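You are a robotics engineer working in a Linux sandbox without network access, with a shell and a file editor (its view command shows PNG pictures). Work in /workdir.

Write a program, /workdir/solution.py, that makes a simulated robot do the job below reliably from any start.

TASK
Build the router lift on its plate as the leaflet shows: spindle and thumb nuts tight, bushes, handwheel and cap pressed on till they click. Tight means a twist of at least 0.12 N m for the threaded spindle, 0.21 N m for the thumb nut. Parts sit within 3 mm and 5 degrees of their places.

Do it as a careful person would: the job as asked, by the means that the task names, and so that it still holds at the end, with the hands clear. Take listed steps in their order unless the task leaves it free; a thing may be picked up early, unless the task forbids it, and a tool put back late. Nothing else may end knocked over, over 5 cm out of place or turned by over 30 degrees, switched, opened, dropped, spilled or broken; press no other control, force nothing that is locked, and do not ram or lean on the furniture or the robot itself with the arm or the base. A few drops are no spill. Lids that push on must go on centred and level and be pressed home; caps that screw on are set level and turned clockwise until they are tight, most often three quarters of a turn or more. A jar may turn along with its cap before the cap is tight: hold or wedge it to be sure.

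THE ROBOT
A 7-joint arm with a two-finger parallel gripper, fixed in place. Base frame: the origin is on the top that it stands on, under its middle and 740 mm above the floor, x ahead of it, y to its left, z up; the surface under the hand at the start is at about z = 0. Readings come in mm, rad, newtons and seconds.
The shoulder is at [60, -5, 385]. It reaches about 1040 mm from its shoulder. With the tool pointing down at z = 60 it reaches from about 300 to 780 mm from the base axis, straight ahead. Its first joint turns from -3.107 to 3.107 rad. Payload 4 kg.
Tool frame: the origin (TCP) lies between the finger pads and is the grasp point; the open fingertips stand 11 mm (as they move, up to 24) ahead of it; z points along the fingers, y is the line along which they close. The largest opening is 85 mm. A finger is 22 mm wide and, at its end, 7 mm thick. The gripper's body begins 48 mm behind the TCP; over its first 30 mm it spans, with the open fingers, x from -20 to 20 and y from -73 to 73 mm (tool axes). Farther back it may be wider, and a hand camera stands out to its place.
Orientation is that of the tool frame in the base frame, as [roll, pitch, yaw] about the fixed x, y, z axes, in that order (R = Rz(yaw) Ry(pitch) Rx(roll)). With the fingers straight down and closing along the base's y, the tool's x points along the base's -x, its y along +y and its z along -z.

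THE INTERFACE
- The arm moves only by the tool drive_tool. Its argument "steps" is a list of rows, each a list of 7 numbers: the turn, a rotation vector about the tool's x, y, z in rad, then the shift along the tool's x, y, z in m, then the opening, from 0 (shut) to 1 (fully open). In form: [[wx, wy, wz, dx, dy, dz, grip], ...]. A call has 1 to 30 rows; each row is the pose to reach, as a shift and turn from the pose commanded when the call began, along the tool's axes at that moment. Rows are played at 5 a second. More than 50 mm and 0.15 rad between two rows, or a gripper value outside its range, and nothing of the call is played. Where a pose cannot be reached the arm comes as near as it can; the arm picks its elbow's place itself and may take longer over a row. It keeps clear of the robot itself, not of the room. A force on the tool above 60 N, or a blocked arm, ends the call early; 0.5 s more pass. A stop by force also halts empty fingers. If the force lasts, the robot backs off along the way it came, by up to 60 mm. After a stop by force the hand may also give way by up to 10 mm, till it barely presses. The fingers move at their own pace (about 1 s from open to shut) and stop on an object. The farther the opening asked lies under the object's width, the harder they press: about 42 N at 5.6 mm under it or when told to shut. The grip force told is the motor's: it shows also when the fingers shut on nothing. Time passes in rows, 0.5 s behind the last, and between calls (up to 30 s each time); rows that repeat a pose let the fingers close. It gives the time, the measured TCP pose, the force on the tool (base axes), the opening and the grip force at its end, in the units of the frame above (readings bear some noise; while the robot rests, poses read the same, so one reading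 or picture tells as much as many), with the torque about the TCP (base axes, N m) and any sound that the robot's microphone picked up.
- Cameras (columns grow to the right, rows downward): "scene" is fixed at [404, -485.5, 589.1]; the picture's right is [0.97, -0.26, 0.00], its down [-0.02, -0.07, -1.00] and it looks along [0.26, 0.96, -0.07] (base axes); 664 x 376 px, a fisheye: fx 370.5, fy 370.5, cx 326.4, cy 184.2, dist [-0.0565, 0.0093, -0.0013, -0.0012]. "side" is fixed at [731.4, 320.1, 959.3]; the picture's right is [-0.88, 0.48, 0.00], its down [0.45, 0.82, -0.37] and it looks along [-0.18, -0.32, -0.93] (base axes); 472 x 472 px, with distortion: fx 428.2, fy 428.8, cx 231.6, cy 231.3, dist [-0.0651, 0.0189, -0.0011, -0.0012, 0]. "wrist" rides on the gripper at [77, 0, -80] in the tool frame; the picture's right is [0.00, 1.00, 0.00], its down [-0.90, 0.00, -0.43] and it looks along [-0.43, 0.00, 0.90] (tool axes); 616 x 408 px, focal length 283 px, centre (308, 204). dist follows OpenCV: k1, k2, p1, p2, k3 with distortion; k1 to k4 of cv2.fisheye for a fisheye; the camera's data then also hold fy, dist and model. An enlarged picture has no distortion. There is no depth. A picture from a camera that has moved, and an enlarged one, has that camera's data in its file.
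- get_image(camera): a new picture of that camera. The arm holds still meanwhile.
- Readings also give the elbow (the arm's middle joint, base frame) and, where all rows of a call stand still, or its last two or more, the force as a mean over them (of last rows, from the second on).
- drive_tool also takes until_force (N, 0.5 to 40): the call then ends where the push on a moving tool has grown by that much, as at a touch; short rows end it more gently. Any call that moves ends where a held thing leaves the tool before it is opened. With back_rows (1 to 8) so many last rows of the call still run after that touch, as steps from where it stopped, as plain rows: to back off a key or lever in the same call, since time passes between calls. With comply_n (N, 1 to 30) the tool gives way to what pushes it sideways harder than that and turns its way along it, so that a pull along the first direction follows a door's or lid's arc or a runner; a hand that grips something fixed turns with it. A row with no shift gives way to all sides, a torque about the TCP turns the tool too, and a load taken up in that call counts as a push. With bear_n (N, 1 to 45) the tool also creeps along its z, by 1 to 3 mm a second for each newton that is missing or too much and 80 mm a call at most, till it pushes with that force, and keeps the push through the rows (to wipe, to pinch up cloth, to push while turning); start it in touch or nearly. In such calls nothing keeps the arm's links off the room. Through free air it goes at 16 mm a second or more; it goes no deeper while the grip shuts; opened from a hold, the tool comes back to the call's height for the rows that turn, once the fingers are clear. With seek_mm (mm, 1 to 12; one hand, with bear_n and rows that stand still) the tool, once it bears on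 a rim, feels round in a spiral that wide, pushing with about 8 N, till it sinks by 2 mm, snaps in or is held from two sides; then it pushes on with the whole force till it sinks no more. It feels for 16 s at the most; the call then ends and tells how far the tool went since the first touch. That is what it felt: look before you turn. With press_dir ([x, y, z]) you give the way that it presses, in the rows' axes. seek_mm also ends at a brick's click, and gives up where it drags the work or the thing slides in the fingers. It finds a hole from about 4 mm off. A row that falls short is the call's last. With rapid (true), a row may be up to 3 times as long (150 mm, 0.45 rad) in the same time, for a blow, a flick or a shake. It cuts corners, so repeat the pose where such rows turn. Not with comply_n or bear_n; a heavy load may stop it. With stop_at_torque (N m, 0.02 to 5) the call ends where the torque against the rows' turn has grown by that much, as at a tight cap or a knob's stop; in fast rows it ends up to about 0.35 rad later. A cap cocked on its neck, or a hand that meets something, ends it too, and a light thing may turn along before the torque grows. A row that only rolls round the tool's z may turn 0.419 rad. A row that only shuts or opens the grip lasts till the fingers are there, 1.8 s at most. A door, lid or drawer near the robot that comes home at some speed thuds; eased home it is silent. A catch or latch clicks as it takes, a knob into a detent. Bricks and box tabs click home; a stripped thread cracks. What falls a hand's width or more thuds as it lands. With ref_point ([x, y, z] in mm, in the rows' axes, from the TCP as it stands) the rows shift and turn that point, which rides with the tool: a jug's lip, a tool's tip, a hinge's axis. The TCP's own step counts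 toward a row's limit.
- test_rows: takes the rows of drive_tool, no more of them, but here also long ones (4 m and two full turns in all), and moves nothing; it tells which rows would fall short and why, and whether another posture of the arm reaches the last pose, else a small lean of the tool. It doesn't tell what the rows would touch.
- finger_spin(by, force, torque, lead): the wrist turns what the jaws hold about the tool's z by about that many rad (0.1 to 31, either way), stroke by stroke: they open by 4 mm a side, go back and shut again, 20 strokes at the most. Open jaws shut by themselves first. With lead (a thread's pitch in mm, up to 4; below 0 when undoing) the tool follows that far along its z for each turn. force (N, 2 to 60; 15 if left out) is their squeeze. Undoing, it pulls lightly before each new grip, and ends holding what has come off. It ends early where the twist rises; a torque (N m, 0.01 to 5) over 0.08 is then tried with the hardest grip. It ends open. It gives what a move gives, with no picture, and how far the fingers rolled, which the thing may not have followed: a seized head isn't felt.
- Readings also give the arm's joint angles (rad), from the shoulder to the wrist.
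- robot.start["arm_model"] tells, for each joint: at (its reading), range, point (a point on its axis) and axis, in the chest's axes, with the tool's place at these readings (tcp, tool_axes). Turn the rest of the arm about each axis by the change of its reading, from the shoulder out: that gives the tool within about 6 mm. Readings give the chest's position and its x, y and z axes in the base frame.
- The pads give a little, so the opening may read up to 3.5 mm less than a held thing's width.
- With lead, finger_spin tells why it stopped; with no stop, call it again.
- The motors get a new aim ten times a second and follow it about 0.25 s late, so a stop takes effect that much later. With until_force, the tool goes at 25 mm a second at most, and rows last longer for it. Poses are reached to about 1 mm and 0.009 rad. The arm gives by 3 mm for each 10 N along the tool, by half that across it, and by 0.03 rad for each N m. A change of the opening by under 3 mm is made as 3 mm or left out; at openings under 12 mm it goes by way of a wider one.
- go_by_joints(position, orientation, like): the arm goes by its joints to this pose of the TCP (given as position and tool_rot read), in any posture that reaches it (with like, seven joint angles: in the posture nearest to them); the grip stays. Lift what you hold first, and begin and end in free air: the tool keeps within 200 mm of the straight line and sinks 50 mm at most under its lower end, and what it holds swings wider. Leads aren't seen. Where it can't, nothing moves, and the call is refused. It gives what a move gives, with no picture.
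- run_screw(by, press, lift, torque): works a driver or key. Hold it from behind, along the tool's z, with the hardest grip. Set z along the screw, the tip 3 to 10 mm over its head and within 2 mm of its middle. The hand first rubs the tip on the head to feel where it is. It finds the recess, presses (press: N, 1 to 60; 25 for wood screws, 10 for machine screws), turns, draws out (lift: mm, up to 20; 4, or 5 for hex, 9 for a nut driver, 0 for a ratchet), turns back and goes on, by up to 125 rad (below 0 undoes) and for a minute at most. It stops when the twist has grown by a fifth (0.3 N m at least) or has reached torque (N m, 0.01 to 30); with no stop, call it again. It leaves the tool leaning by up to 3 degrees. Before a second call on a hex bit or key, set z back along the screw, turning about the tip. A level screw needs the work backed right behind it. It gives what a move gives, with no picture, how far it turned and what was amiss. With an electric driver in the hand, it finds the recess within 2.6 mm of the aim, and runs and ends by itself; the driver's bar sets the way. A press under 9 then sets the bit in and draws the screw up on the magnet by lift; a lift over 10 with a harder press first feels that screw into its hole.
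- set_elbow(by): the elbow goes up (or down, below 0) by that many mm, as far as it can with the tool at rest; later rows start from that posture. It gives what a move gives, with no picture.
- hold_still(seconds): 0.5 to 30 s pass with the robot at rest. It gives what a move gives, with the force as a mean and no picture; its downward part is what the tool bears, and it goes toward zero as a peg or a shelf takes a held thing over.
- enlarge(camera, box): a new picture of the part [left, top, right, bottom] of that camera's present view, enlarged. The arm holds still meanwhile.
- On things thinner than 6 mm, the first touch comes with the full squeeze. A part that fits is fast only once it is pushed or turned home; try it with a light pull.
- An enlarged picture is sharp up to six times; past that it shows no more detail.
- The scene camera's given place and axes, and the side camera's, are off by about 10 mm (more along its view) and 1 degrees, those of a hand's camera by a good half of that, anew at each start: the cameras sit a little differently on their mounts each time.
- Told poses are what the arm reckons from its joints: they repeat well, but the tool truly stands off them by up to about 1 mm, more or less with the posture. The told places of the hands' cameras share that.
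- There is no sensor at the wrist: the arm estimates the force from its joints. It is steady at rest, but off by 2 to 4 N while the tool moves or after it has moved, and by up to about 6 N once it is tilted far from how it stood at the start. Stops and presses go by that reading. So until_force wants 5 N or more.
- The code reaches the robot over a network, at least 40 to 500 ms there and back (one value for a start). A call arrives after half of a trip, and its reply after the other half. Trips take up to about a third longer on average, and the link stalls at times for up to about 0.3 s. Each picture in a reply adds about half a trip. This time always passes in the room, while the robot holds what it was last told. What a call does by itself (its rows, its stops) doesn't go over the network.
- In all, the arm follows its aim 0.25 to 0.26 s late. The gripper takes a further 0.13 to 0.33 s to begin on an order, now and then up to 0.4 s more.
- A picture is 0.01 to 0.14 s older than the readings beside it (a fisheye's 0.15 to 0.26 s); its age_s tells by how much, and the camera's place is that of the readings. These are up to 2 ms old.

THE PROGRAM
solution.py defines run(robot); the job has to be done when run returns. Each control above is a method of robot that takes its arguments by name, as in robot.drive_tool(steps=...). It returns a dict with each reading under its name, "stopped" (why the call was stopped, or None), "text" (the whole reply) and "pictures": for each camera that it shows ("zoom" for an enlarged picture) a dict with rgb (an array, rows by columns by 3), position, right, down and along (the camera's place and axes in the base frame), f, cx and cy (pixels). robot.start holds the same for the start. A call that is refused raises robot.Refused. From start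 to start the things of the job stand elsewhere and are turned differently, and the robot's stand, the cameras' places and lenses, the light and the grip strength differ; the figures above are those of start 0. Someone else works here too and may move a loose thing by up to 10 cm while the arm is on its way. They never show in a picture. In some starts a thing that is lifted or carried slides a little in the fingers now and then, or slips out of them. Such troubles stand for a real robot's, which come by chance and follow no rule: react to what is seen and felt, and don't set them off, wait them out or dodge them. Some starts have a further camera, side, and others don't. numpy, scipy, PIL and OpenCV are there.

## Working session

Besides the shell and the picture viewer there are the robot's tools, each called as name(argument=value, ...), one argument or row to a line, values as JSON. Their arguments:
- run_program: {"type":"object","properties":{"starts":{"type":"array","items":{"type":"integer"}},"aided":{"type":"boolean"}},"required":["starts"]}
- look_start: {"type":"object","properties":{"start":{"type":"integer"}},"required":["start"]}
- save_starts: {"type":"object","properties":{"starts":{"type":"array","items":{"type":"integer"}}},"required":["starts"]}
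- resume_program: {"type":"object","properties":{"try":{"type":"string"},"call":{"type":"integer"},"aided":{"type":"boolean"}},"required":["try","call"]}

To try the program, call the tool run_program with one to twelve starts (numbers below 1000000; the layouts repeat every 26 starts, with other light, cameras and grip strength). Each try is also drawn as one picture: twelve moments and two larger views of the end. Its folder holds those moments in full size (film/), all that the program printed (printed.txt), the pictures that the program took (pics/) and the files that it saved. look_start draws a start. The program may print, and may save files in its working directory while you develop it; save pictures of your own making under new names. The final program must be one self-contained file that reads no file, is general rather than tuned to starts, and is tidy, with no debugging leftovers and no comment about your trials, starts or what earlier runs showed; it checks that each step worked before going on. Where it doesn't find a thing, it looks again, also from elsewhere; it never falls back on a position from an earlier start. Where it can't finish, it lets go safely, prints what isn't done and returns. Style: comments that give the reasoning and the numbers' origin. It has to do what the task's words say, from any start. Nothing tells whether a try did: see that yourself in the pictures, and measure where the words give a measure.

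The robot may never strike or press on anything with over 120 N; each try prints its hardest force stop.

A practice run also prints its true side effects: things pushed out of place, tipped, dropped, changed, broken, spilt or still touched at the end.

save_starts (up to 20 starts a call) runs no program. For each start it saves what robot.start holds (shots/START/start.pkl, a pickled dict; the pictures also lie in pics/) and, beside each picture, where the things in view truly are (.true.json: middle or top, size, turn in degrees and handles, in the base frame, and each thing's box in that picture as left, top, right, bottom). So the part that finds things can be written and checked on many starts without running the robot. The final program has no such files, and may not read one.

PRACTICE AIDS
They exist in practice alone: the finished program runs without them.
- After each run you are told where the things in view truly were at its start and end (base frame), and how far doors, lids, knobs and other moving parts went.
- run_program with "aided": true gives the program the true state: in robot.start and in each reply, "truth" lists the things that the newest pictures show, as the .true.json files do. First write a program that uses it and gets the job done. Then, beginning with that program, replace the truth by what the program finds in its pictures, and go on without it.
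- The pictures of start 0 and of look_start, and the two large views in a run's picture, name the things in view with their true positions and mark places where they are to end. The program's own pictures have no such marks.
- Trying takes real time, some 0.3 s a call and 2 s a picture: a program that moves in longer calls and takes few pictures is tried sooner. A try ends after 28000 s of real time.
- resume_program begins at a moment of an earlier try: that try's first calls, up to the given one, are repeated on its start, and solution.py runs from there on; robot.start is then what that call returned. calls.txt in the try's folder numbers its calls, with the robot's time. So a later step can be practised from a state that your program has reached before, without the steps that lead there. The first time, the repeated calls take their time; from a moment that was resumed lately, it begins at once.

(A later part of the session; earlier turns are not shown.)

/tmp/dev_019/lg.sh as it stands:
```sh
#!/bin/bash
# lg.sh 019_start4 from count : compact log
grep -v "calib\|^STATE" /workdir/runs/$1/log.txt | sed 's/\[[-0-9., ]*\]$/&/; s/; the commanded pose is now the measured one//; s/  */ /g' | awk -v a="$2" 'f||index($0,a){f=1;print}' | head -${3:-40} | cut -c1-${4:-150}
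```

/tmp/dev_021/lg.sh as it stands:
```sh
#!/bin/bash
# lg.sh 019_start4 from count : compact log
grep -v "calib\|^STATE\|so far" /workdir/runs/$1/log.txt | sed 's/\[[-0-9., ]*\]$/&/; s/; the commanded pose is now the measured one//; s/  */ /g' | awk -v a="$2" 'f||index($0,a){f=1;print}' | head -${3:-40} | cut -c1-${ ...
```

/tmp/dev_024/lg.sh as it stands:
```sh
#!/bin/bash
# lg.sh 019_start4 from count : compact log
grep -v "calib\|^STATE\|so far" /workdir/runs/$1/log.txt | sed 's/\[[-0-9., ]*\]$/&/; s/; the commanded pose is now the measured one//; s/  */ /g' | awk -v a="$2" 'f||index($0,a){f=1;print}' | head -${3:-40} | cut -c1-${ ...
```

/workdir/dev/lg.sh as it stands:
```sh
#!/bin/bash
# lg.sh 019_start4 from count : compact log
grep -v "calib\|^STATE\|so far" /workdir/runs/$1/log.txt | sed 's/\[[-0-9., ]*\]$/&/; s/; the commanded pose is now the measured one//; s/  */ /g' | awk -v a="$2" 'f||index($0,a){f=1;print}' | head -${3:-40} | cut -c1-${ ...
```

View /workdir/tmp/m.png

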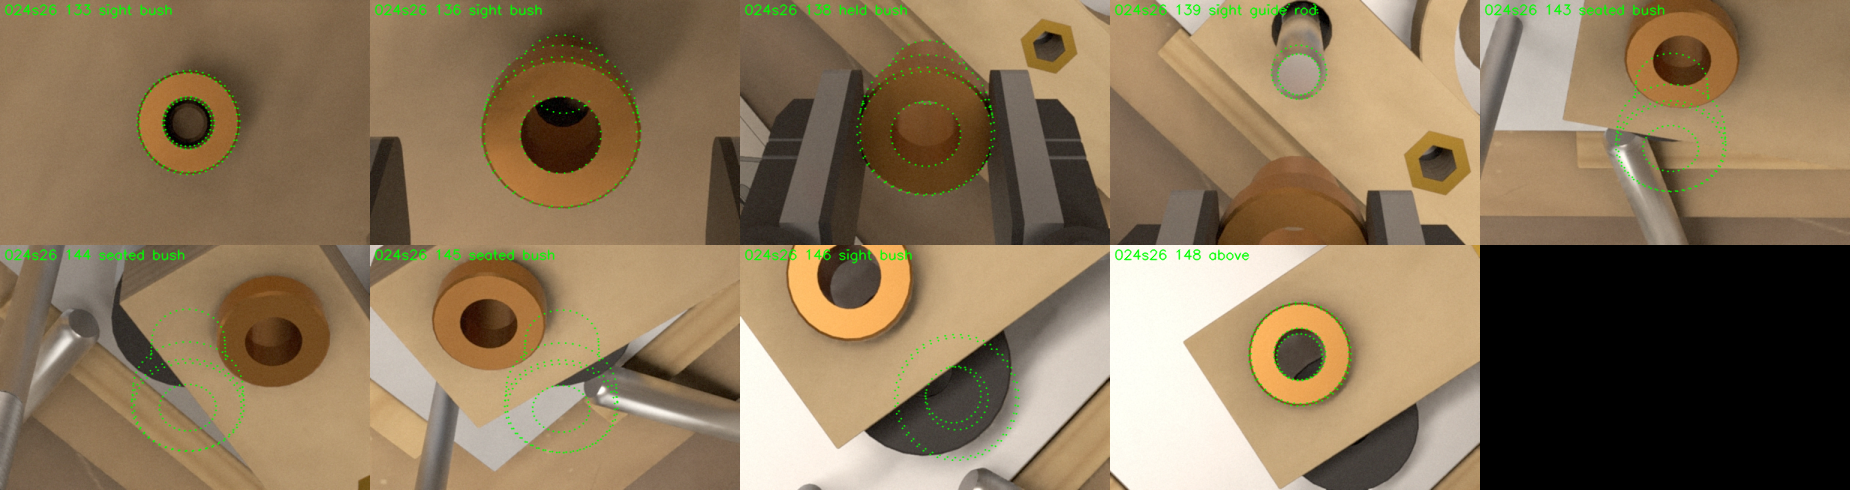

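View /workdir/runs/024_start36/film.png

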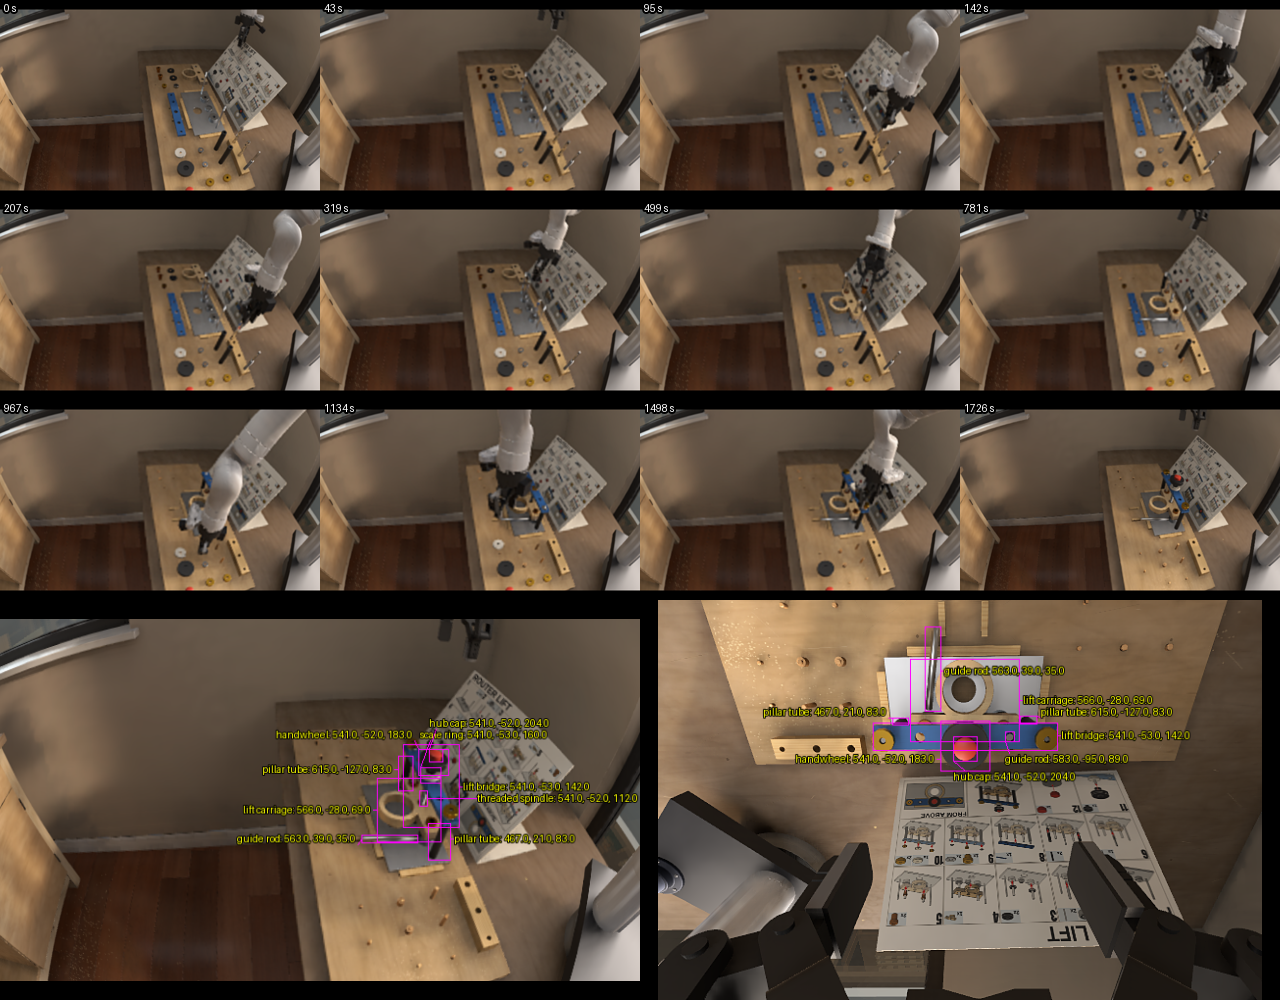

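```bash
cd /workdir/dev; grep -n -A32 "def travel" /tmp/dev_021/p5_job.py; grep -n -A18 "def press" /tmp/dev_021/p5_job.py; sed -n '262,272p' /workdir/runs/024_start36/calls.txt | cut -c1-600
```

```text
212:    def travel(self, goal, opening=None):
213-        """Up over everything, across, and down. The opening changes only once the fingers are up."""
214-        arm, hang = self.arm, 26
215-        # Screwing and far leans leave the elbow swung out and the wrist twisted, more and more.
216-        if self.hold is None and (abs(arm.joints[2]) > 0.7 or abs(arm.joints[4]) > 1.2):
217-            with suppress(Trouble):
218-                arm.move(*(within_reach(at_height(arm.aim, z)) for z in (min(arm.aim[2, 3] + 30, HIGH), HIGH)))
219-            arm.go_plainly(self.lookout())
220-        if opening is not None:
221-            if arm.aim[2, 3] < self.skyline + 30:
222-                arm.move(*(within_reach(at_height(arm.aim, z)) for z in (arm.aim[2, 3] + 30, self.skyline + 41)))
223-            arm.opening = min(opening, FULL_OPENING)
224-        if self.hold is not None:
225-            hang = max(hang, *(pose[2, 3] - lowest(self.part, pose @ self.hold) for pose in (arm.aim, goal)))
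226-        height = max(self.skyline + 15 + hang, arm.aim[2, 3], goal[2, 3])
227-        start, end = (within_reach(at_height(pose, height)) for pose in (arm.aim, goal))
228-        rise, fall = (within_reach(at_height(pose, min(pose[2, 3] + 30, height))) for pose in (arm.aim, goal))
229-        # The last joint can't go all the way round: it is at zero with the camera outward.
230-        roll = arm.joints[6] + wrap(heading(start) - outward(start[:, 3]) - arm.joints[6])
231-        turn = wrap(heading(end) - outward(end[:, 3])) - roll + wrap(outward(end[:, 3]) - outward(start[:, 3]))
232-        unturned = end @ frame(turn=end[2, :3] * -turn)
233-        across = [between(start, unturned, k / 4) for k in (1, 2, 3)]
234-        across = [within_reach(pose @ frame(turn=pose[2, :3] * turn * k / 4)) for k, pose in enumerate(across, 1)]
235-        arm.move(rise, start, *across, end, fall, goal, step=40 if self.hold is None else 30)
236-
237-    def lookout(self, x=0.0):
238-        """The tool's pose from which the camera overlooks the board, its picture's long side along it."""
239-        tilt = tool_down((0, 0, 0), self.front, 0.3)
240-        return at_height(shift(*(self.on_plate(x, -55)[:3, 3] - apply(tilt, self.arm.mount[:3, 3]))) @ tilt, HIGH)
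241-
242-    def survey(self, x=0.0):
243-        self.travel(within_reach(self.lookout(x)), FULL_OPENING)
244-        return self.arm.survey()
580:    def press(self, axis):
581-        """Presses the part home with the fingertips, till it clicks. Push fits take up to 30 N."""
582-        arm, opening = self.arm, self.step.press
583-        top = np.r_[axis[:2], self.place[2, 3] + self.part.height + fingertip(opening)]
584-        ready = tool_down(top + 10 * UP, self.work_yaw())
585-        self.hand_over(shift(z=12) @ ready)
586-        arm.opening = opening
587-        for force in (30, 40, 40):
588-            arm.move(ready, step=10)
589-            arm.feel(shift(z=-10 - 0.5 * force) @ ready, 1.2, force)
590-            note("press", None, None, None, arm.pose[2, 3] - top[2], arm.reply["ft_force"], arm.clicked)
591-            with suppress(Trouble):      # leaving the part may be told as a loss of it
592-                arm.move(ready, step=5)
593-            if arm.clicked:
594-                return
595-        raise Trouble("it doesn't click")
596-
597-    def hand_over(self, goal):
598-        """Takes the open hand to a pose over the part: directly, if it has just let go of it."""
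262 503.8 s drive_tool
263 510.0 s drive_tool
264 511.4 s drive_tool
265 513.8 s drive_tool
266 515.0 s drive_tool
267 519.6 s drive_tool
268 520.8 s drive_tool
269 522.2 s drive_tool
270 525.0 s drive_tool
271 525.1 s enlarge
272 526.4 s drive_tool
```

```bash
cd /workdir/runs; for r in 02[14]_start* 019_start*; do [ -f $r/log.txt ] && echo $r $(awk '/^STEP [678] /{s=$2} /^STEP 9/{s=""} s&&/sight guide rod/{printf "%s:%s,%s ",s,$7,$8} s&&/thud/{printf "THUD%s ",s}' <(sed 's/\[ */[/g' $r/log.txt)); done; ls 024_start36
```

```text
021_start26
021_start27 6:[0.004,0.316 7:[-0.203,0.371
021_start28 6:[-0.467,-0.178 7:[0.124,-0.025
021_start29 6:[0.173,-0.331 7:[1.378,0.041
021_start30 6:[-0.048,-0.182 THUD7 7:[-0.099,0.23
021_start31 6:[0.366,-0.17 7:[0.265,0.704
021_start32 6:[-0.212,-0.383 7:[0.226,-0.067
021_start34 6:[-0.129,-0.109 7:[0.298,0.612 THUD8
021_start35 6:[-0.131,-0.271 7:[-0.13,0.468
021_start36
024_start26 6:[-0.035,-0.117 7:[-0.615,0.15 7:[-5.587,0.513 7:[-2.825,2.175 7:[-1.603,3.32
024_start27 THUD6 6:[0.372,0.135 7:[0.002,0.123
024_start28 6:[0.084,0.357 7:[0.177,-0.092
024_start29 6:[-0.125,0.3 7:[0.936,0.289
024_start30 6:[-0.243,0.095 THUD7
024_start31
024_start32 6:[0.635,0.498 THUD7 7:[1.035,1.177
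024_start34 6:[-0.117,-0.02 7:[-0.14,0.316 THUD8
024_start35 6:[-0.097,-0.123 7:[-0.344,0.352
024_start36 6:[0.044,-0.353 7:[-0.245,0.061 THUD7
019_start0 6:[-0.261,0.157 7:[0.823,-0.325
019_start1 6:[0.229,0.015 7:[0.063,0.155
019_start11 6:[0.049,-0.002 7:[-0.404,0.194
019_start2 6:[-0.328,-0.203 7:[-0.487,0.085
019_start30 6:[0.033,0.121 7:[-0.082,0.172
019_start4
019_start5
019_start6 6:[0.036,0.399 7:[-0.45,-0.128
019_start8 6:[-1.106,0.775 7:[-0.6,0.96
019_start9
calls.txt
film
film.png
log.pkl
log.txt
pics
printed.txt
solution.py
```

```bash
cd /workdir/dev; ./lg.sh 024_start26 "STEP 0 " 108 130 | grep -v "grasps"
```

```text
STEP 0 thrust bearing call 22 t 33.0 real 0 carry
[10] c29 leaflet
[11] c31 sight thrust bearing 0.793 [0.187 0.083 0.092]
[13] c31 plan 15.609 14.0 -2.521 -0.0 6.45
[14] c33 sight thrust bearing 0.944 [-0.14 0.124 -0.161]
[15] c36 gripped 25.7 37.4 -0.0 6.45 -2.521
 <38 drive_tool> heard: thud [-0.161, 0.473, 0.038, 1.969, -0.023, 0.7, 1.0] [448.2, -74.3, 209.7]
TROUBLE forced carry drop at [ -0. 30. 190.]
[16] c43 sight thrust bearing 0.131 [-0.903 -0.382 0.002]
[17] c48 search 6 [32.64 29.866 28.795]
[18] c52 above [0.48 0.586 0.472 1.394 0.592 0.615 0.534 0.645 0.484]
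[19] c52 beside 1.394 [ 0.04 3.448 31.773] 1.566
[21] c52 plan 28.594 14.0 -2.876 0.318 21.625
[22] c55 sight thrust bearing 0.717 [ 0.249 -0.118 0.817]
[23] c58 gripped 26.0 37.7 0.318 21.625 -2.876
[24] c71 search 6 [33.372 32.552 22.898]
 <74 drive_tool> stopped in row 16: the arm was blocked (hand on something outside) [-0.899, 1.047, 0.843, 0.452, -0.684, 1.724, -
[25] c80 above [0.373 1.012 0.369 0.395 0.423 1.022 0.391 0.956 0.388]
[26] c80 beside 1.022 [ 1.622 -215.321 14.055] 1.563
 <83 drive_tool> stopped in row 17: the arm was blocked (hand on something outside) [-0.925, 0.997, 0.539, 0.527, -0.36, 1.642, -1
[28] c83 plan 10.867 14.0 -3.135 0.95 25.24
[29] c86 sight thrust bearing 0.549 [-0.03 -0.475 0.05 ]
[30] c89 gripped 0.0 30.7 0.95 25.24 -3.135
TROUBLE the fingers shut on nothing
[31] c97 above [0.046 0.769 1.099 0.569 0.428 0.406 0.196]
[32] c97 beside 1.099 [ -15.121 -231.828 13.283] 1.585
[33] c102 search 2 [30.856 27.544 23.79 ]
[34] c106 above [1.204 0.578 1.17 1.182 1.11 0.378 0.574 0.587 0.44 ]
[35] c106 beside 1.204 [ -15.163 -231.956 13.264] 1.555
[37] c106 plan 13.375 14.0 -0.538 0.95 25.339
[38] c109 sight thrust bearing 0.857 [0.369 0.045 0.315]
[39] c112 gripped 25.1 37.6 0.95 25.339 -0.538
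[40] c122 sight thrust bearing 0.785 [-1.015 0.172 0.048]
[42] c122 plan 24.859 14.0 -2.179 0.002 6.51
[43] c125 sight thrust bearing 0.032 [1.376 1.544 0.009]
TROUBLE it is no longer where it was seen
[44] c132 search 6 [137.431 127.238 121.2 ]
[45] c136 above [1.622 1.634 1.642 1.642 1.638 1.634 1.642 1.613 0.883]
[46] c136 beside 1.642 [ -49.375 -220.127 7.225] 0.003
[48] c136 plan 28.375 14.0 -2.244 0.002 6.472
[49] c139 sight thrust bearing 0.964 [-0.031 -0.052 0.278]
[50] c142 gripped 26.0 37.4 0.002 6.472 -2.244
[51] c145 held thrust bearing [0.987 0.887 0.887] [ 0.266 -0.005 -0.137] [ 0. -0.007 0. ] 26.0
[52] c146 sight cup 0.875 [-0.06 0.063 0.165]
[53] c148 entry False 18.503 [0.4 0.031] [-1.2 0.7 3.9]
[54] c149 down False 18.503 [-2.1 0.9 8.5]
[55] c153 seated thrust bearing 0.864 [-0.084 -0.405 0.657]
STEP 1 guide rod call 153 t 321.6 real 370 
[56] c158 leaflet
[57] c160 sight guide rod 1.0 [-0.201 0.112 0.006]
[59] c160 plan 24.125 14.0 -2.128 -0.05 21.926
[60] c164 sight guide rod 0.837 [ 0.223 -0.063 0.396]
[61] c167 gripped 11.5 37.9 -0.05 21.926 -2.128
[62] c170 held guide rod [0.877 0.768 0.755] [-0.02 0.171 0.139] [ 0.002 0.001 -0. ] 11.5
[63] c171 sight boss 0.86 [0.064 0.141 0.234]
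[64] c173 entry False 22.977 [0.37 0.009] [-1.3 0.7 -1.4]
[65] c174 down False 10.079 [-1.8 0.8 3.7]
[66] c178 seated guide rod 0.75 [-0.361 -0.088 0.348]
STEP 2 guide rod call 178 t 363.6 real 427 
[67] c183 leaflet
[68] c185 sight guide rod 1.0 [-0.111 0.165 0.014]
[70] c185 plan 10.359 14.0 -1.899 -0.15 21.979
[71] c189 sight guide rod 0.816 [ 0.112 -0.043 0.046]
[72] c192 gripped 12.1 37.8 -0.15 21.979 -1.899
[73] c195 held guide rod [0.762 0.685 0.68 ] [ 0.499 0.034 -0.612] [ 0.002 0.001 -0. ] 12.1
[74] c196 sight boss 0.845 [-0.076 -0.055 0.337]
[75] c198 entry False 22.742 [-0.378 0.178] [-0.5 0.8 0.3]
[76] c199 down False 10.947 [-2.2 0.4 5.4]
[77] c203 seated guide rod 0.77 [-0.397 -0.11 0.866]
STEP 3 rubber buffer call 203 t 404.0 real 482 carry
[78] c208 leaflet
[79] c210 sight rubber buffer 0.936 [0.329 0.053 0.006]
[81] c210 plan 15.125 14.0 -2.581 -0.0 7.0
[82] c212 sight rubber buffer 0.852 [-0.667 0.105 0.241]
[83] c215 gripped 40.0 37.7 -0.0 7.0 -2.581
 <217 drive_tool> heard: thud [-0.086, 1.03, 0.396, 0.859, -0.351, 1.297, 0.187] [704.6, -147.6, 204.8]
TROUBLE forced carry drop at [-233. -99. 186.]
[84] c222 sight rubber buffer 0.936 [ 1.238 0.261 -0.015]
[86] c222 plan 15.125 14.0 -2.58 -0.0 7.0
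[87] c224 sight rubber buffer 0.638 [-0.033 0.048 0.071]
[88] c227 gripped 40.0 37.2 -0.0 7.0 -2.58
[89] c230 held rubber buffer [0.983 0.884 0.884] [ 0.04 0.017 -0.259] [-0.002 -0.006 0. ] 40.0
[90] c231 sight guide rod 0.804 [-0.332 -0.132 -0.034]
[91] c233 entry False 121.14 [ 0.649 -0.52 ] [-1.3 0.7 0.2]
[92] c234 down False 60.74 [-1.9 0.4 0.3]
[93] c238 seated rubber buffer 0.703 [-0.047 -0.083 0.139]
STEP 4 rubber buffer call 238 t 460.6 real 558 
[94] c243 leaflet
[95] c245 sight rubber buffer 0.932 [ 0.312 0.276 -0.045]
[97] c245 plan 16.594 14.0 -2.631 0.1 6.987
[98] c247 sight rubber buffer 0.847 [-0.583 0.15 0.196]
[99] c250 gripped 40.0 37.8 0.1 6.987 -2.631
[100] c253 held rubber buffer [0.902 0.806 0.814] [ 0.305 -0.009 -0.159] [ 0.003 -0.008 -0. ] 40.0
[101] c254 sight guide rod 0.744 [-0.556 0.316 0.009]
[102] c256 entry False 120.808 [-0.135 0.485] [-1.4 0.7 1.5]
[103] c257 down False 60.308 [-1. 0.6 0.9]
[104] c261 seated rubber buffer 0.711 [0.039 0.214 0.375]
```

```bash
cd /workdir/dev; for s in 27 30 31 32 34 35; do echo == $s; grep "^STEP\|TROUBLE\|FAILED\|leant\|touch" /workdir/runs/024_start$s/log.txt | awk '/^STEP/{p=$0;next}{if(p)print p; p=""; print}' | cut -c1-110; done
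```

```text
== 27
STEP 0 thrust bearing call 22 t 36.1 real 0 lift
TROUBLE forced lift drop at [-180. -110.   51.]
STEP 4 rubber buffer call 131 t 229.2 real 304 carry
TROUBLE forced carry drop at [-185.  -61.  186.]
STEP 6 bush call 204 t 385.7 real 517 carry
TROUBLE forced carry drop at [-245. -173.  180.]
STEP 13 pillar washer call 493 t 1162.2 real 1765 carry
TROUBLE forced carry drop at [-92.  14. 206.]
TROUBLE the fingers shut on nothing
STEP 15 scale ring call 579 t 1315.3 real 2002 lift
TROUBLE forced lift drop at [ 190. -172.   54.]
STEP 17 thumb nut call 651 t 1640.9 real 2756 carry
TROUBLE forced carry drop at [ 90.  16. 188.]
TROUBLE it doesn't get tight
TROUBLE the hand can't get at it
TROUBLE it doesn't get tight
FAILED 17 thumb nut it is nowhere to be seen
STEP 18 handwheel call 906 t 2695.7 real 4983 carry
TROUBLE forced carry drop at [154. -83. 236.]
STEP 19 hub cap call 959 t 2835.2 real 5162 
   <1013 drive_tool> the tool went since the first touch: [2.9, 3.3, -8.8] [0.195, 0.661, 0.171, 1.531, -0.019
   <1015 drive_tool> the tool went since the first touch: [-1.4, -0.3, 0.2] [0.19, 0.656, 0.157, 1.539, -0.009
   <1021 drive_tool> the tool went since the first touch: [2.8, 0.6, -7.7] [0.215, 0.731, 0.162, 1.414, 0.035,
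   <1051 drive_tool> the tool went since the first touch: [4.0, 3.6, -8.6] [0.152, 0.661, 0.094, 1.527, 0.035,
   <1083 drive_tool> the tool went since the first touch: [2.7, 1.5, -0.3] [0.106, 0.646, 0.049, 1.553, 0.042,
   <1089 drive_tool> the tool went since the first touch: [4.0, 2.2, -5.2] [0.136, 0.689, 0.052, 1.478, 0.086,
   <1150 drive_tool> the tool went since the first touch: [0.8, 1.1, -7.3] [-0.002, 0.604, -0.066, 1.632, 0.06
   <1152 drive_tool> the tool went since the first touch: [1.3, 2.3, 0.0] [0.012, 0.616, -0.068, 1.607, 0.084,
   <1158 drive_tool> the tool went since the first touch: [0.2, 0.2, -1.0] [-0.014, 0.597, -0.08, 1.646, 0.07,
   <1160 drive_tool> the tool went since the first touch: [-1.6, -1.2, 0.2] [-0.024, 0.592, -0.093, 1.658, 0.0
   <1166 drive_tool> the tool went since the first touch: [2.4, 1.4, -0.2] [0.061, 0.67, -0.056, 1.513, 0.143,
TROUBLE it finds no way in
   <1188 drive_tool> the tool went since the first touch: [2.4, 2.8, -7.5] [0.035, 0.658, -0.094, 1.539, 0.164
   <1221 drive_tool> the tool went since the first touch: [0.1, 2.2, -0.4] [0.007, 0.66, -0.141, 1.541, 0.195,
   <1251 drive_tool> the tool went since the first touch: [5.2, 3.7, -0.3] [-0.01, 0.675, -0.159, 1.508, 0.188
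   <1253 drive_tool> the tool went since the first touch: [-2.1, -2.3, -0.7] [-0.002, 0.67, -0.154, 1.522, 0.2
   <1255 drive_tool> the tool went since the first touch: [0.2, -0.3, 0.1] [-0.01, 0.665, -0.157, 1.529, 0.197
   <1261 drive_tool> the tool went since the first touch: [-0.2, -0.6, -1.0] [0.0, 0.67, -0.154, 1.518, 0.204,
   <1263 drive_tool> the tool went since the first touch: [-1.6, -0.3, 0.0] [-0.002, 0.661, -0.154, 1.538, 0.2
   <1269 drive_tool> the tool went since the first touch: [2.9, 2.3, -5.3] [0.047, 0.717, -0.131, 1.442, 0.23,
   <1301 drive_tool> the tool went since the first touch: [3.1, 1.9, -0.4] [-0.101, 0.621, -0.218, 1.62, 0.168
   <1307 drive_tool> the tool went since the first touch: [1.3, 0.8, -4.3] [-0.045, 0.651, -0.187, 1.553, 0.19
   <1309 drive_tool> the tool went since the first touch: [2.5, 2.4, -0.3] [-0.04, 0.658, -0.185, 1.546, 0.197
   <1315 drive_tool> the tool went since the first touch: [0.2, -0.4, -1.0] [-0.012, 0.67, -0.173, 1.524, 0.21
   <1347 drive_tool> the tool went since the first touch: [1.6, -1.6, 0.1] [-0.131, 0.62, -0.243, 1.621, 0.168
   <1353 drive_tool> the tool went since the first touch: [-1.8, 0.8, 0.5] [-0.112, 0.597, -0.232, 1.662, 0.18
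   <1359 drive_tool> the tool went since the first touch: [4.8, 3.7, -6.1] [0.003, 0.702, -0.175, 1.468, 0.237
   <1361 drive_tool> the tool went since the first touch: [-4.1, -0.2, 0.4] [0.005, 0.682, -0.176, 1.503, 0.24
TROUBLE it finds no way in
   <1388 drive_tool> the tool went since the first touch: [-3.7, -3.0, 0.4] [-0.086, 0.606, -0.209, 1.641, 0.1
   <1390 drive_tool> the tool went since the first touch: [-0.2, 1.9, -0.1] [-0.079, 0.609, -0.213, 1.637, 0.1
   <1396 drive_tool> the tool went since the first touch: [1.2, 3.7, -5.4] [-0.044, 0.648, -0.194, 1.566, 0.20
   <1398 drive_tool> the tool went since the first touch: [-1.7, -2.6, 0.2] [-0.054, 0.634, -0.199, 1.592, 0.2
   <1404 drive_tool> the tool went since the first touch: [2.8, 4.2, -5.1] [-0.002, 0.681, -0.171, 1.504, 0.22
   <1406 drive_tool> the tool went since the first touch: [-4.2, -0.6, 0.4] [-0.003, 0.66, -0.173, 1.543, 0.23
TROUBLE it finds no way in
FAILED 19 hub cap it finds no way in
== 30
STEP 1 guide rod call 47 t 81.0 real 73 lift
TROUBLE forced lift drop at [197.  42. 136.]
STEP 3 rubber buffer call 108 t 186.3 real 237 lift
TROUBLE forced lift drop at [-248. -111.   43.]
STEP 7 bush call 218 t 398.7 real 576 carry
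TROUBLE forced carry drop at [-271. -153.  205.]
TROUBLE it lies out of reach
TROUBLE it lies out of reach
TROUBLE it lies out of reach
TROUBLE it lies out of reach
TROUBLE it lies out of reach
TROUBLE it lies out of reach
TROUBLE it lies out of reach
TROUBLE it lies out of reach
TROUBLE it lies out of reach
TROUBLE it lies out of reach
TROUBLE it lies out of reach
FAILED 7 bush it lies out of reach
STEP 9 pillar tube call 356 t 818.0 real 1252 lift
TROUBLE forced lift drop at [195. -30. 140.]
STEP 14 pillar washer call 504 t 1097.7 real 1678 carry
TROUBLE forced carry drop at [215. -67. 206.]
STEP 15 scale ring call 552 t 1187.5 real 1798 carry
TROUBLE forced carry drop at [ 48. -21. 208.]
STEP 16 thumb nut call 623 t 1365.5 real 2019 lift
TROUBLE forced lift drop at [326. -94.  57.]
== 31
STEP 1 guide rod call 47 t 88.4 real 74 carry
TROUBLE forced carry drop at [-49.  11. 171.]
TROUBLE the arm stopped: out of reach
TROUBLE the arm stopped: out of reach
TROUBLE the arm stopped: out of reach
TROUBLE it is no longer where it was seen
TROUBLE it is no longer where it was seen
TROUBLE the arm stopped: out of reach
TROUBLE the arm stopped: out of reach
TROUBLE the arm stopped: out of reach
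TROUBLE the arm stopped: out of reach
FAILED 1 guide rod the arm stopped: out of reach
== 32
STEP 0 thrust bearing call 22 t 34.0 real 0 
TROUBLE the arm stopped: stopped in row 4: the held thing left the tool; the commanded pose is now the measure
STEP 4 rubber buffer call 140 t 237.6 real 318 lift
TROUBLE forced lift drop at [-319. -111.   38.]
TROUBLE the arm stopped: stopped in row 17: the held thing left the tool; the commanded pose is now the measur
STEP 5 carriage call 195 t 343.5 real 481 lift
TROUBLE forced lift drop at [-263.   36.   59.]
STEP 7 bush call 257 t 463.3 real 684 
TROUBLE the arm stopped: stopped in row 11: the held thing left the tool; the commanded pose is now the measur
STEP 9 pillar tube call 332 t 732.1 real 1268 carry
TROUBLE forced carry drop at [-70.   9. 291.]
STEP 11 bridge call 403 t 880.4 real 1498 lift
TROUBLE forced lift drop at [  -3. -150.   51.]
STEP 15 scale ring call 572 t 1215.2 real 1990 carry
TROUBLE forced carry drop at [ 189. -171.  147.]
STEP 19 hub cap call 686 t 1789.8 real 3470 carry
TROUBLE forced carry drop at [ -1.  25. 229.]
FAILED 19 hub cap it is nowhere to be seen
== 34
STEP 0 thrust bearing call 22 t 36.0 real 0 moved
TROUBLE it is no longer where it was seen
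STEP 7 bush call 279 t 547.6 real 758 lift
TROUBLE forced lift drop at [-312. -176.   62.]
STEP 8 threaded spindle call 329 t 645.2 real 921 carry
TROUBLE forced carry drop at [157.  30. 282.]
TROUBLE the arm stopped: stopped in row 4: the held thing left the tool; the commanded pose is now the measure
TROUBLE it is no longer where it was seen
FAILED 8 threaded spindle it is nowhere to be seen
== 35
STEP 5 carriage call 141 t 250.7 real 334 carry
TROUBLE forced carry drop at [-219.   32.  194.]
STEP 7 bush call 256 t 532.8 real 754 
   <278 drive_tool> the tool went since the first touch: [-0.1, 1.3, -17.5] [-0.627, 0.984, -0.702, 1.848, 0.2
STEP 11 bridge call 363 t 868.7 real 1400 carry
TROUBLE forced carry drop at [   0. -113.  206.]
FAILED 11 bridge forced carry drop at [   0. -113.  206.]
```

```bash
cd /workdir/dev; grep -h "blocked\|out of reach,\|leant\|force on" /workdir/runs/024_start*/log.txt | sed 's/; the commanded pose is now the measured one//' | cut -c1-330; sed -n '58,84p' /workdir/runs/024_start26/calls.txt | tr '\n' ';'; ls /workdir/runs/024_start26/film
```

```text
   <74 drive_tool> stopped in row 16: the arm was blocked (hand on something outside) [-0.899, 1.047, 0.843, 0.452, -0.684, 1.724, -0.988] [381.3, -599.5, 340.7]
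   <83 drive_tool> stopped in row 17: the arm was blocked (hand on something outside) [-0.925, 0.997, 0.539, 0.527, -0.36, 1.642, -1.045] [369.5, -595.6, 332.8]
   <127 drive_tool> out of reach, approached as far as the arm can: row 25 (row 25: joint 6 at its end (1 is at the shoulder); short by 8.0 mm and 0.052 rad) [-0.105, 1.066, 0.07, 0.595, 0.033, 2.047, 0.141] [569.1, -83.9, 299.3]
   <166 drive_tool> out of reach, approached as far as the arm can: row 24 (row 24: joint 6 at its end (1 is at the shoulder); short by 8.0 mm and 0.052 rad) [-0.096, 1.068, 0.103, 0.586, 0.009, 2.056, 0.147] [568.9, -83.8, 300.8]
   <205 drive_tool> out of reach, approached as far as the arm can: row 24 (row 24: joint 6 at its end (1 is at the shoulder); short by 8.0 mm and 0.07 rad) [-0.119, 1.065, 0.014, 0.59, 0.073, 2.051, 0.117] [569.9, -84.0, 301.7]
   <335 drive_tool> out of reach, approached as far as the arm can: row 24 (row 24: joint 6 at its end (1 is at the shoulder); short by 7.0 mm and 0.052 rad) [-0.061, 1.058, 0.117, 0.67, -0.003, 2.049, 0.077] [549.7, -65.5, 293.0]
   <374 drive_tool> out of reach, approached as far as the arm can: row 25 (row 25: joint 6 at its end (1 is at the shoulder); short by 20.0 mm and 0.035 rad) [-0.169, 1.091, -0.134, 0.564, 0.185, 2.051, 0.115] [574.0, -93.5, 293.8]
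   <413 drive_tool> out of reach, approached as far as the arm can: row 24 (row 24: joint 6 at its end (1 is at the shoulder); short by 6.0 mm and 0.035 rad) [-0.098, 1.065, 0.112, 0.6, 0.005, 2.049, 0.159] [567.0, -85.9, 299.8]
   <448 drive_tool> out of reach, approached as far as the arm can: row 25 (row 25: joint 6 at its end (1 is at the shoulder); short by 19.0 mm and 0.035 rad) [-0.162, 1.084, -0.106, 0.592, 0.162, 2.049, 0.122] [567.3, -92.1, 293.1]
58 102.5 s drive_tool;59 104.1 s drive_tool;60 108.4 s drive_tool;61 113.3 s drive_tool;62 114.7 s drive_tool;63 116.2 s drive_tool;64 117.8 s drive_tool;65 120.2 s drive_tool;66 125.7 s go_by_joints;67 127.7 s drive_tool;68 127.7 s enlarge;69 127.8 s enlarge;70 127.9 s enlarge;71 128.0 s enlarge;72 135.7 s drive_tool;73 135.7 s enlarge;74 139.7 s drive_tool;75 141.6 s drive_tool;76 145.1 s go_by_joints;77 147.9 s drive_tool;78 148.0 s enlarge;79 152.2 s drive_tool;80 152.2 s enlarge;81 159.7 s drive_tool;82 159.8 s enlarge;83 164.5 s drive_tool;84 171.8 s drive_tool;00_0s.png
01_49s.png
02_98s.png
03_172s.png
04_245s.png
05_351s.png
06_486s.png
07_670s.png
08_907s.png
09_1124s.png
10_1321s.png
11_1470s.png
```

View /workdir/runs/024_start26/film.png

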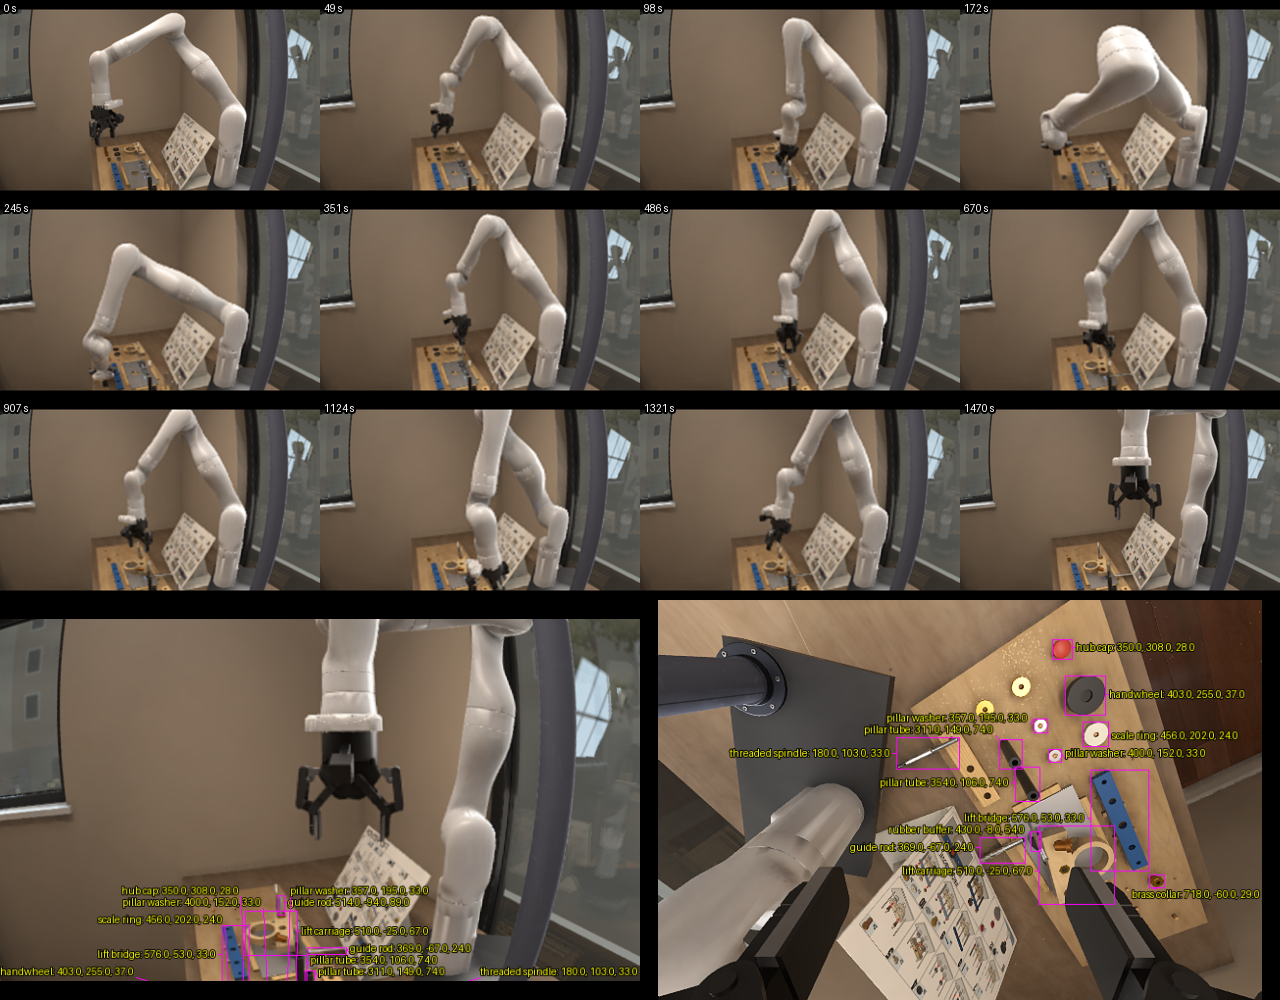

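```bash
cd /workdir/dev; ./lg.sh 024_start27 "STEP 13 " 150 125 | grep -v "grasps\|leaflet\|] c[0-9]* above" | head -105
```

```text
STEP 13 pillar washer call 493 t 1162.2 real 1765 carry
[202] c500 sight pillar washer 0.723 [-0.285 0.211 0.033]
[204] c500 plan 9.867 14.0 -2.112 -0.0 5.5
[205] c502 sight pillar washer 0.904 [-0.029 0.045 0.313]
[206] c505 gripped 21.2 40.7 -0.0 5.5 -2.112
TROUBLE forced carry drop at [-92. 14. 206.]
[207] c513 sight pillar washer 0.399 [-0.164 -0.659 -0.006]
[208] c518 search 2 [80.81 77.603 76.833]
[210] c522 beside 1.46 [-70.858 -3.686 129.707] 0.044
[212] c522 plan 10.359 14.0 -2.414 0.002 2.228
[213] c525 sight pillar washer 0.949 [0.091 0.015 0.378]
[214] c528 gripped 0.0 31.0 0.002 2.228 -2.414
TROUBLE the fingers shut on nothing
[215] c535 search 2 [64.98 61.257 60.661]
[217] c539 beside 1.778 [-60.939 -14.321 130.177] 0.026
[219] c539 plan 16.875 14.0 -2.387 0.002 2.228
[220] c542 sight pillar washer 0.916 [ 0.033 -0.001 -0.166]
[221] c545 gripped 20.4 40.9 0.002 2.228 -2.387
[222] c548 held pillar washer [1.01 0.903 0.897] [ 0.779 -0.211 -1.42 ] [-0.001 -0.011 -0. ] 20.4
[223] c549 sight stud 0.664 [0.437 0.875 0.029]
[224] c551 entry False 132.725 [ 0.253 -0.108] [0. 0.2 0.3]
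[225] c552 down False 130.625 [ 0.3 -0.2 0.5]
[226] c556 seated pillar washer 0.782 [0.327 0.319 1.9 ]
STEP 14 pillar washer call 556 t 1277.3 real 1932 
[228] c563 sight pillar washer 0.723 [-0.418 0.477 0.03 ]
[230] c563 plan 9.125 14.0 -1.735 -0.0 5.5
[231] c565 sight pillar washer 0.916 [ 0.23 -0.046 0.151]
[232] c568 gripped 21.6 40.9 -0.0 5.5 -1.735
[233] c571 held pillar washer [0.958 0.865 0.871] [ 0.676 -0.206 -1.727] [-0. -0.009 0. ] 21.6
[234] c572 sight stud 0.754 [-0.734 1.188 0.032]
[235] c574 entry False 133.648 [0.786 0.853] [-1.6 2. -0.1]
[236] c575 down False 132.346 [-2.5 1.8 4.5]
[237] c579 seated pillar washer 0.782 [-0.604 -0.019 1.118]
STEP 15 scale ring call 579 t 1315.3 real 2002 lift
[239] c586 sight scale ring 0.845 [-0.266 0.472 0.305]
[241] c586 plan 9.867 14.0 -2.331 -0.0 7.0
[242] c588 sight scale ring 0.63 [ 0.011 -0.081 -0.144]
[243] c591 gripped 38.8 40.4 -0.0 7.0 -2.331
TROUBLE forced lift drop at [ 190. -172. 54.]
[244] c599 sight scale ring 0.509 [ 2.121 -4.683 0.034]
[245] c604 search 2 [117.184 117.146 90.54 ]
[247] c608 beside 1.401 [ 191.353 -173.185 10.337] 0.293
[249] c608 plan 7.367 14.0 -1.083 0.318 11.882
[250] c611 sight scale ring 0.923 [-0.331 0.037 0.859]
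[251] c614 gripped 40.0 39.9 0.318 11.882 -1.083
[252] c617 held scale ring [0.873 0.776 0.782] [ 0.739 -0.151 -1.904] [ 0.001 0.001 -0. ] 40.0
[253] c618 sight threaded spindle 0.463 [0.279 0.174 0.022]
[254] c620 entry False 157.863 [ 0.271 -0.29 ] [-0.8 0.8 -0.1]
[255] c621 down False 138.773 [-2.3 -1.3 7.9]
[256] c627 seated scale ring 0.782 [-0.301 -0.854 1.168]
STEP 16 thumb nut call 627 t 1404.3 real 2117 
[258] c634 sight thumb nut 0.831 [-0.199 0.114 -0.01 ]
[260] c634 plan 16.875 14.0 -1.579 -0.0 10.0
[261] c636 sight thumb nut 0.831 [-0.09 0.122 0.497]
[262] c639 gripped 29.9 40.8 -0.0 10.0 -1.579
[263] c642 held thumb nut [0.881 0.813 0.807] [ 0.11 -0.217 -1.005] [ 0.002 -0.007 -0. ] 29.9
[264] c643 sight stud 0.443 [ 0.22 0.607 -0.002]
[265] c645 entry True 139.884 [ 0.651 -0.162] [ 1.3 -1.3 -0.4]
 <646 finger_spin> fingers rolled: 16.057 [0.349, 0.935, 0.852, 1.41, -0.712, 1.119, -2.882] [615.7, -56.0, 182.6]
 <646 finger_spin> strokes: 6 [0.349, 0.935, 0.852, 1.41, -0.712, 1.119, -2.882] [615.7, -56.0, 182.6]
[266] c646 spun None 182.6 16.057
 <647 finger_spin> fingers rolled: 12.566 [0.332, 0.925, 0.834, 1.426, -0.728, 1.105, -2.855] [614.6, -56.3, 181.2]
 <647 finger_spin> strokes: 5 [0.332, 0.925, 0.834, 1.426, -0.728, 1.105, -2.855] [614.6, -56.3, 181.2]
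[267] c647 spun None 181.2 12.566
 <648 finger_spin> fingers rolled: 9.652 [-0.035, 0.806, 0.124, 1.4, -0.108, 0.939, -0.401] [615.2, -56.5, 180.2]
 <648 finger_spin> strokes: 6 [-0.035, 0.806, 0.124, 1.4, -0.108, 0.939, -0.401] [615.2, -56.5, 180.2]
 <648 finger_spin> stopped: the twist at the wrist rose to the torque asked for [-0.035, 0.806, 0.124, 1.4, -0.108, 0.939, -0
[268] c648 spun the twist at the wrist rose to the torque asked for 180.2 9.652
[269] c651 seated thumb nut 0.81 [-0.155 0.386 0.586]
STEP 17 thumb nut call 651 t 1640.9 real 2756 carry
[271] c658 sight thumb nut 0.848 [-0.135 0.309 0.017]
[273] c658 plan 16.875 14.0 -1.58 -0.0 10.0
[274] c660 sight thumb nut 0.852 [0.011 0.027 0.212]
[275] c663 gripped 29.9 40.8 -0.0 10.0 -1.58
 <666 drive_tool> heard: thud [-0.188, 0.574, -0.52, 1.899, 0.403, 0.773, 1.021] [466.5, 71.2, 206.9]
TROUBLE forced carry drop at [ 90. 16. 188.]
[276] c672 sight thumb nut 0.236 [-0.451 -0.645 0.001]
[277] c677 search 2 [93.243 86.428 85.542]
[279] c681 beside 1.309 [149.296 53.922 2.09 ] 0.006
[281] c681 plan 9.125 14.0 -3.111 0.16 9.993
[282] c687 sight thumb nut 0.422 [0.067 0.02 0.077]
[283] c690 gripped 28.7 40.9 0.16 9.993 -3.111
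[284] c695 held thumb nut [0.372 0.707 0.702] [-0.567 -0.195 3.762] [ 0. -0.017 0. ] 28.7
[285] c696 sight stud 0.906 [-0.433 0.518 -0.007]
[286] c698 entry False 136.982 [0.38 0.42] [-0.3 1.8 -2.1]
[287] c699 down False 136.482 [-0.3 1.8 -2.1]
 <704 finger_spin> fingers rolled: 17.802 [0.922, 0.799, 1.093, 1.944, -0.871, 0.97, -3.06] [466.3, 93.4, 183.8]
 <704 finger_spin> strokes: 6 [0.922, 0.799, 1.093, 1.944, -0.871, 0.97, -3.06] [466.3, 93.4, 183.8]
[288] c704 spun None 183.8 17.802
 <705 finger_spin> fingers rolled: 12.392 [0.881, 0.759, 1.014, 1.937, -0.81, 0.927, -2.946] [466.3, 92.8, 184.4]
 <705 finger_spin> strokes: 5 [0.881, 0.759, 1.014, 1.937, -0.81, 0.927, -2.946] [466.3, 92.8, 184.4]
[289] c705 spun None 184.4 12.392
 <706 finger_spin> fingers rolled: 12.566 [0.869, 0.752, 0.997, 1.936, -0.796, 0.923, -2.965] [465.8, 92.4, 184.5]
 <706 finger_spin> strokes: 5 [0.869, 0.752, 0.997, 1.936, -0.796, 0.923, -2.965] [465.8, 92.4, 184.5]
[290] c706 spun None 184.5 12.566
 <707 finger_spin> fingers rolled: 12.566 [0.866, 0.747, 0.991, 1.936, -0.791, 0.92, -2.976] [466.4, 92.4, 185.4]
 <707 finger_spin> strokes: 5 [0.866, 0.747, 0.991, 1.936, -0.791, 0.92, -2.976] [466.4, 92.4, 185.4]
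[291] c707 spun None 185.4 12.566
 <708 finger_spin> fingers rolled: 12.566 [0.862, 0.742, 0.988, 1.941, -0.794, 0.911, -2.986] [466.8, 91.9, 185.5]
 <708 finger_spin> strokes: 5 [0.862, 0.742, 0.988, 1.941, -0.794, 0.911, -2.986] [466.8, 91.9, 185.5]
[292] c708 spun None 185.5 12.566
 <709 finger_spin> fingers rolled: 12.566 [0.864, 0.749, 0.991, 1.936, -0.796, 0.922, -2.988] [466.2, 92.1, 184.4]
 <709 finger_spin> strokes: 5 [0.864, 0.749, 0.991, 1.936, -0.796, 0.922, -2.988] [466.2, 92.1, 184.4]
[293] c709 spun None 184.4 12.566
TROUBLE it doesn't get tight
```

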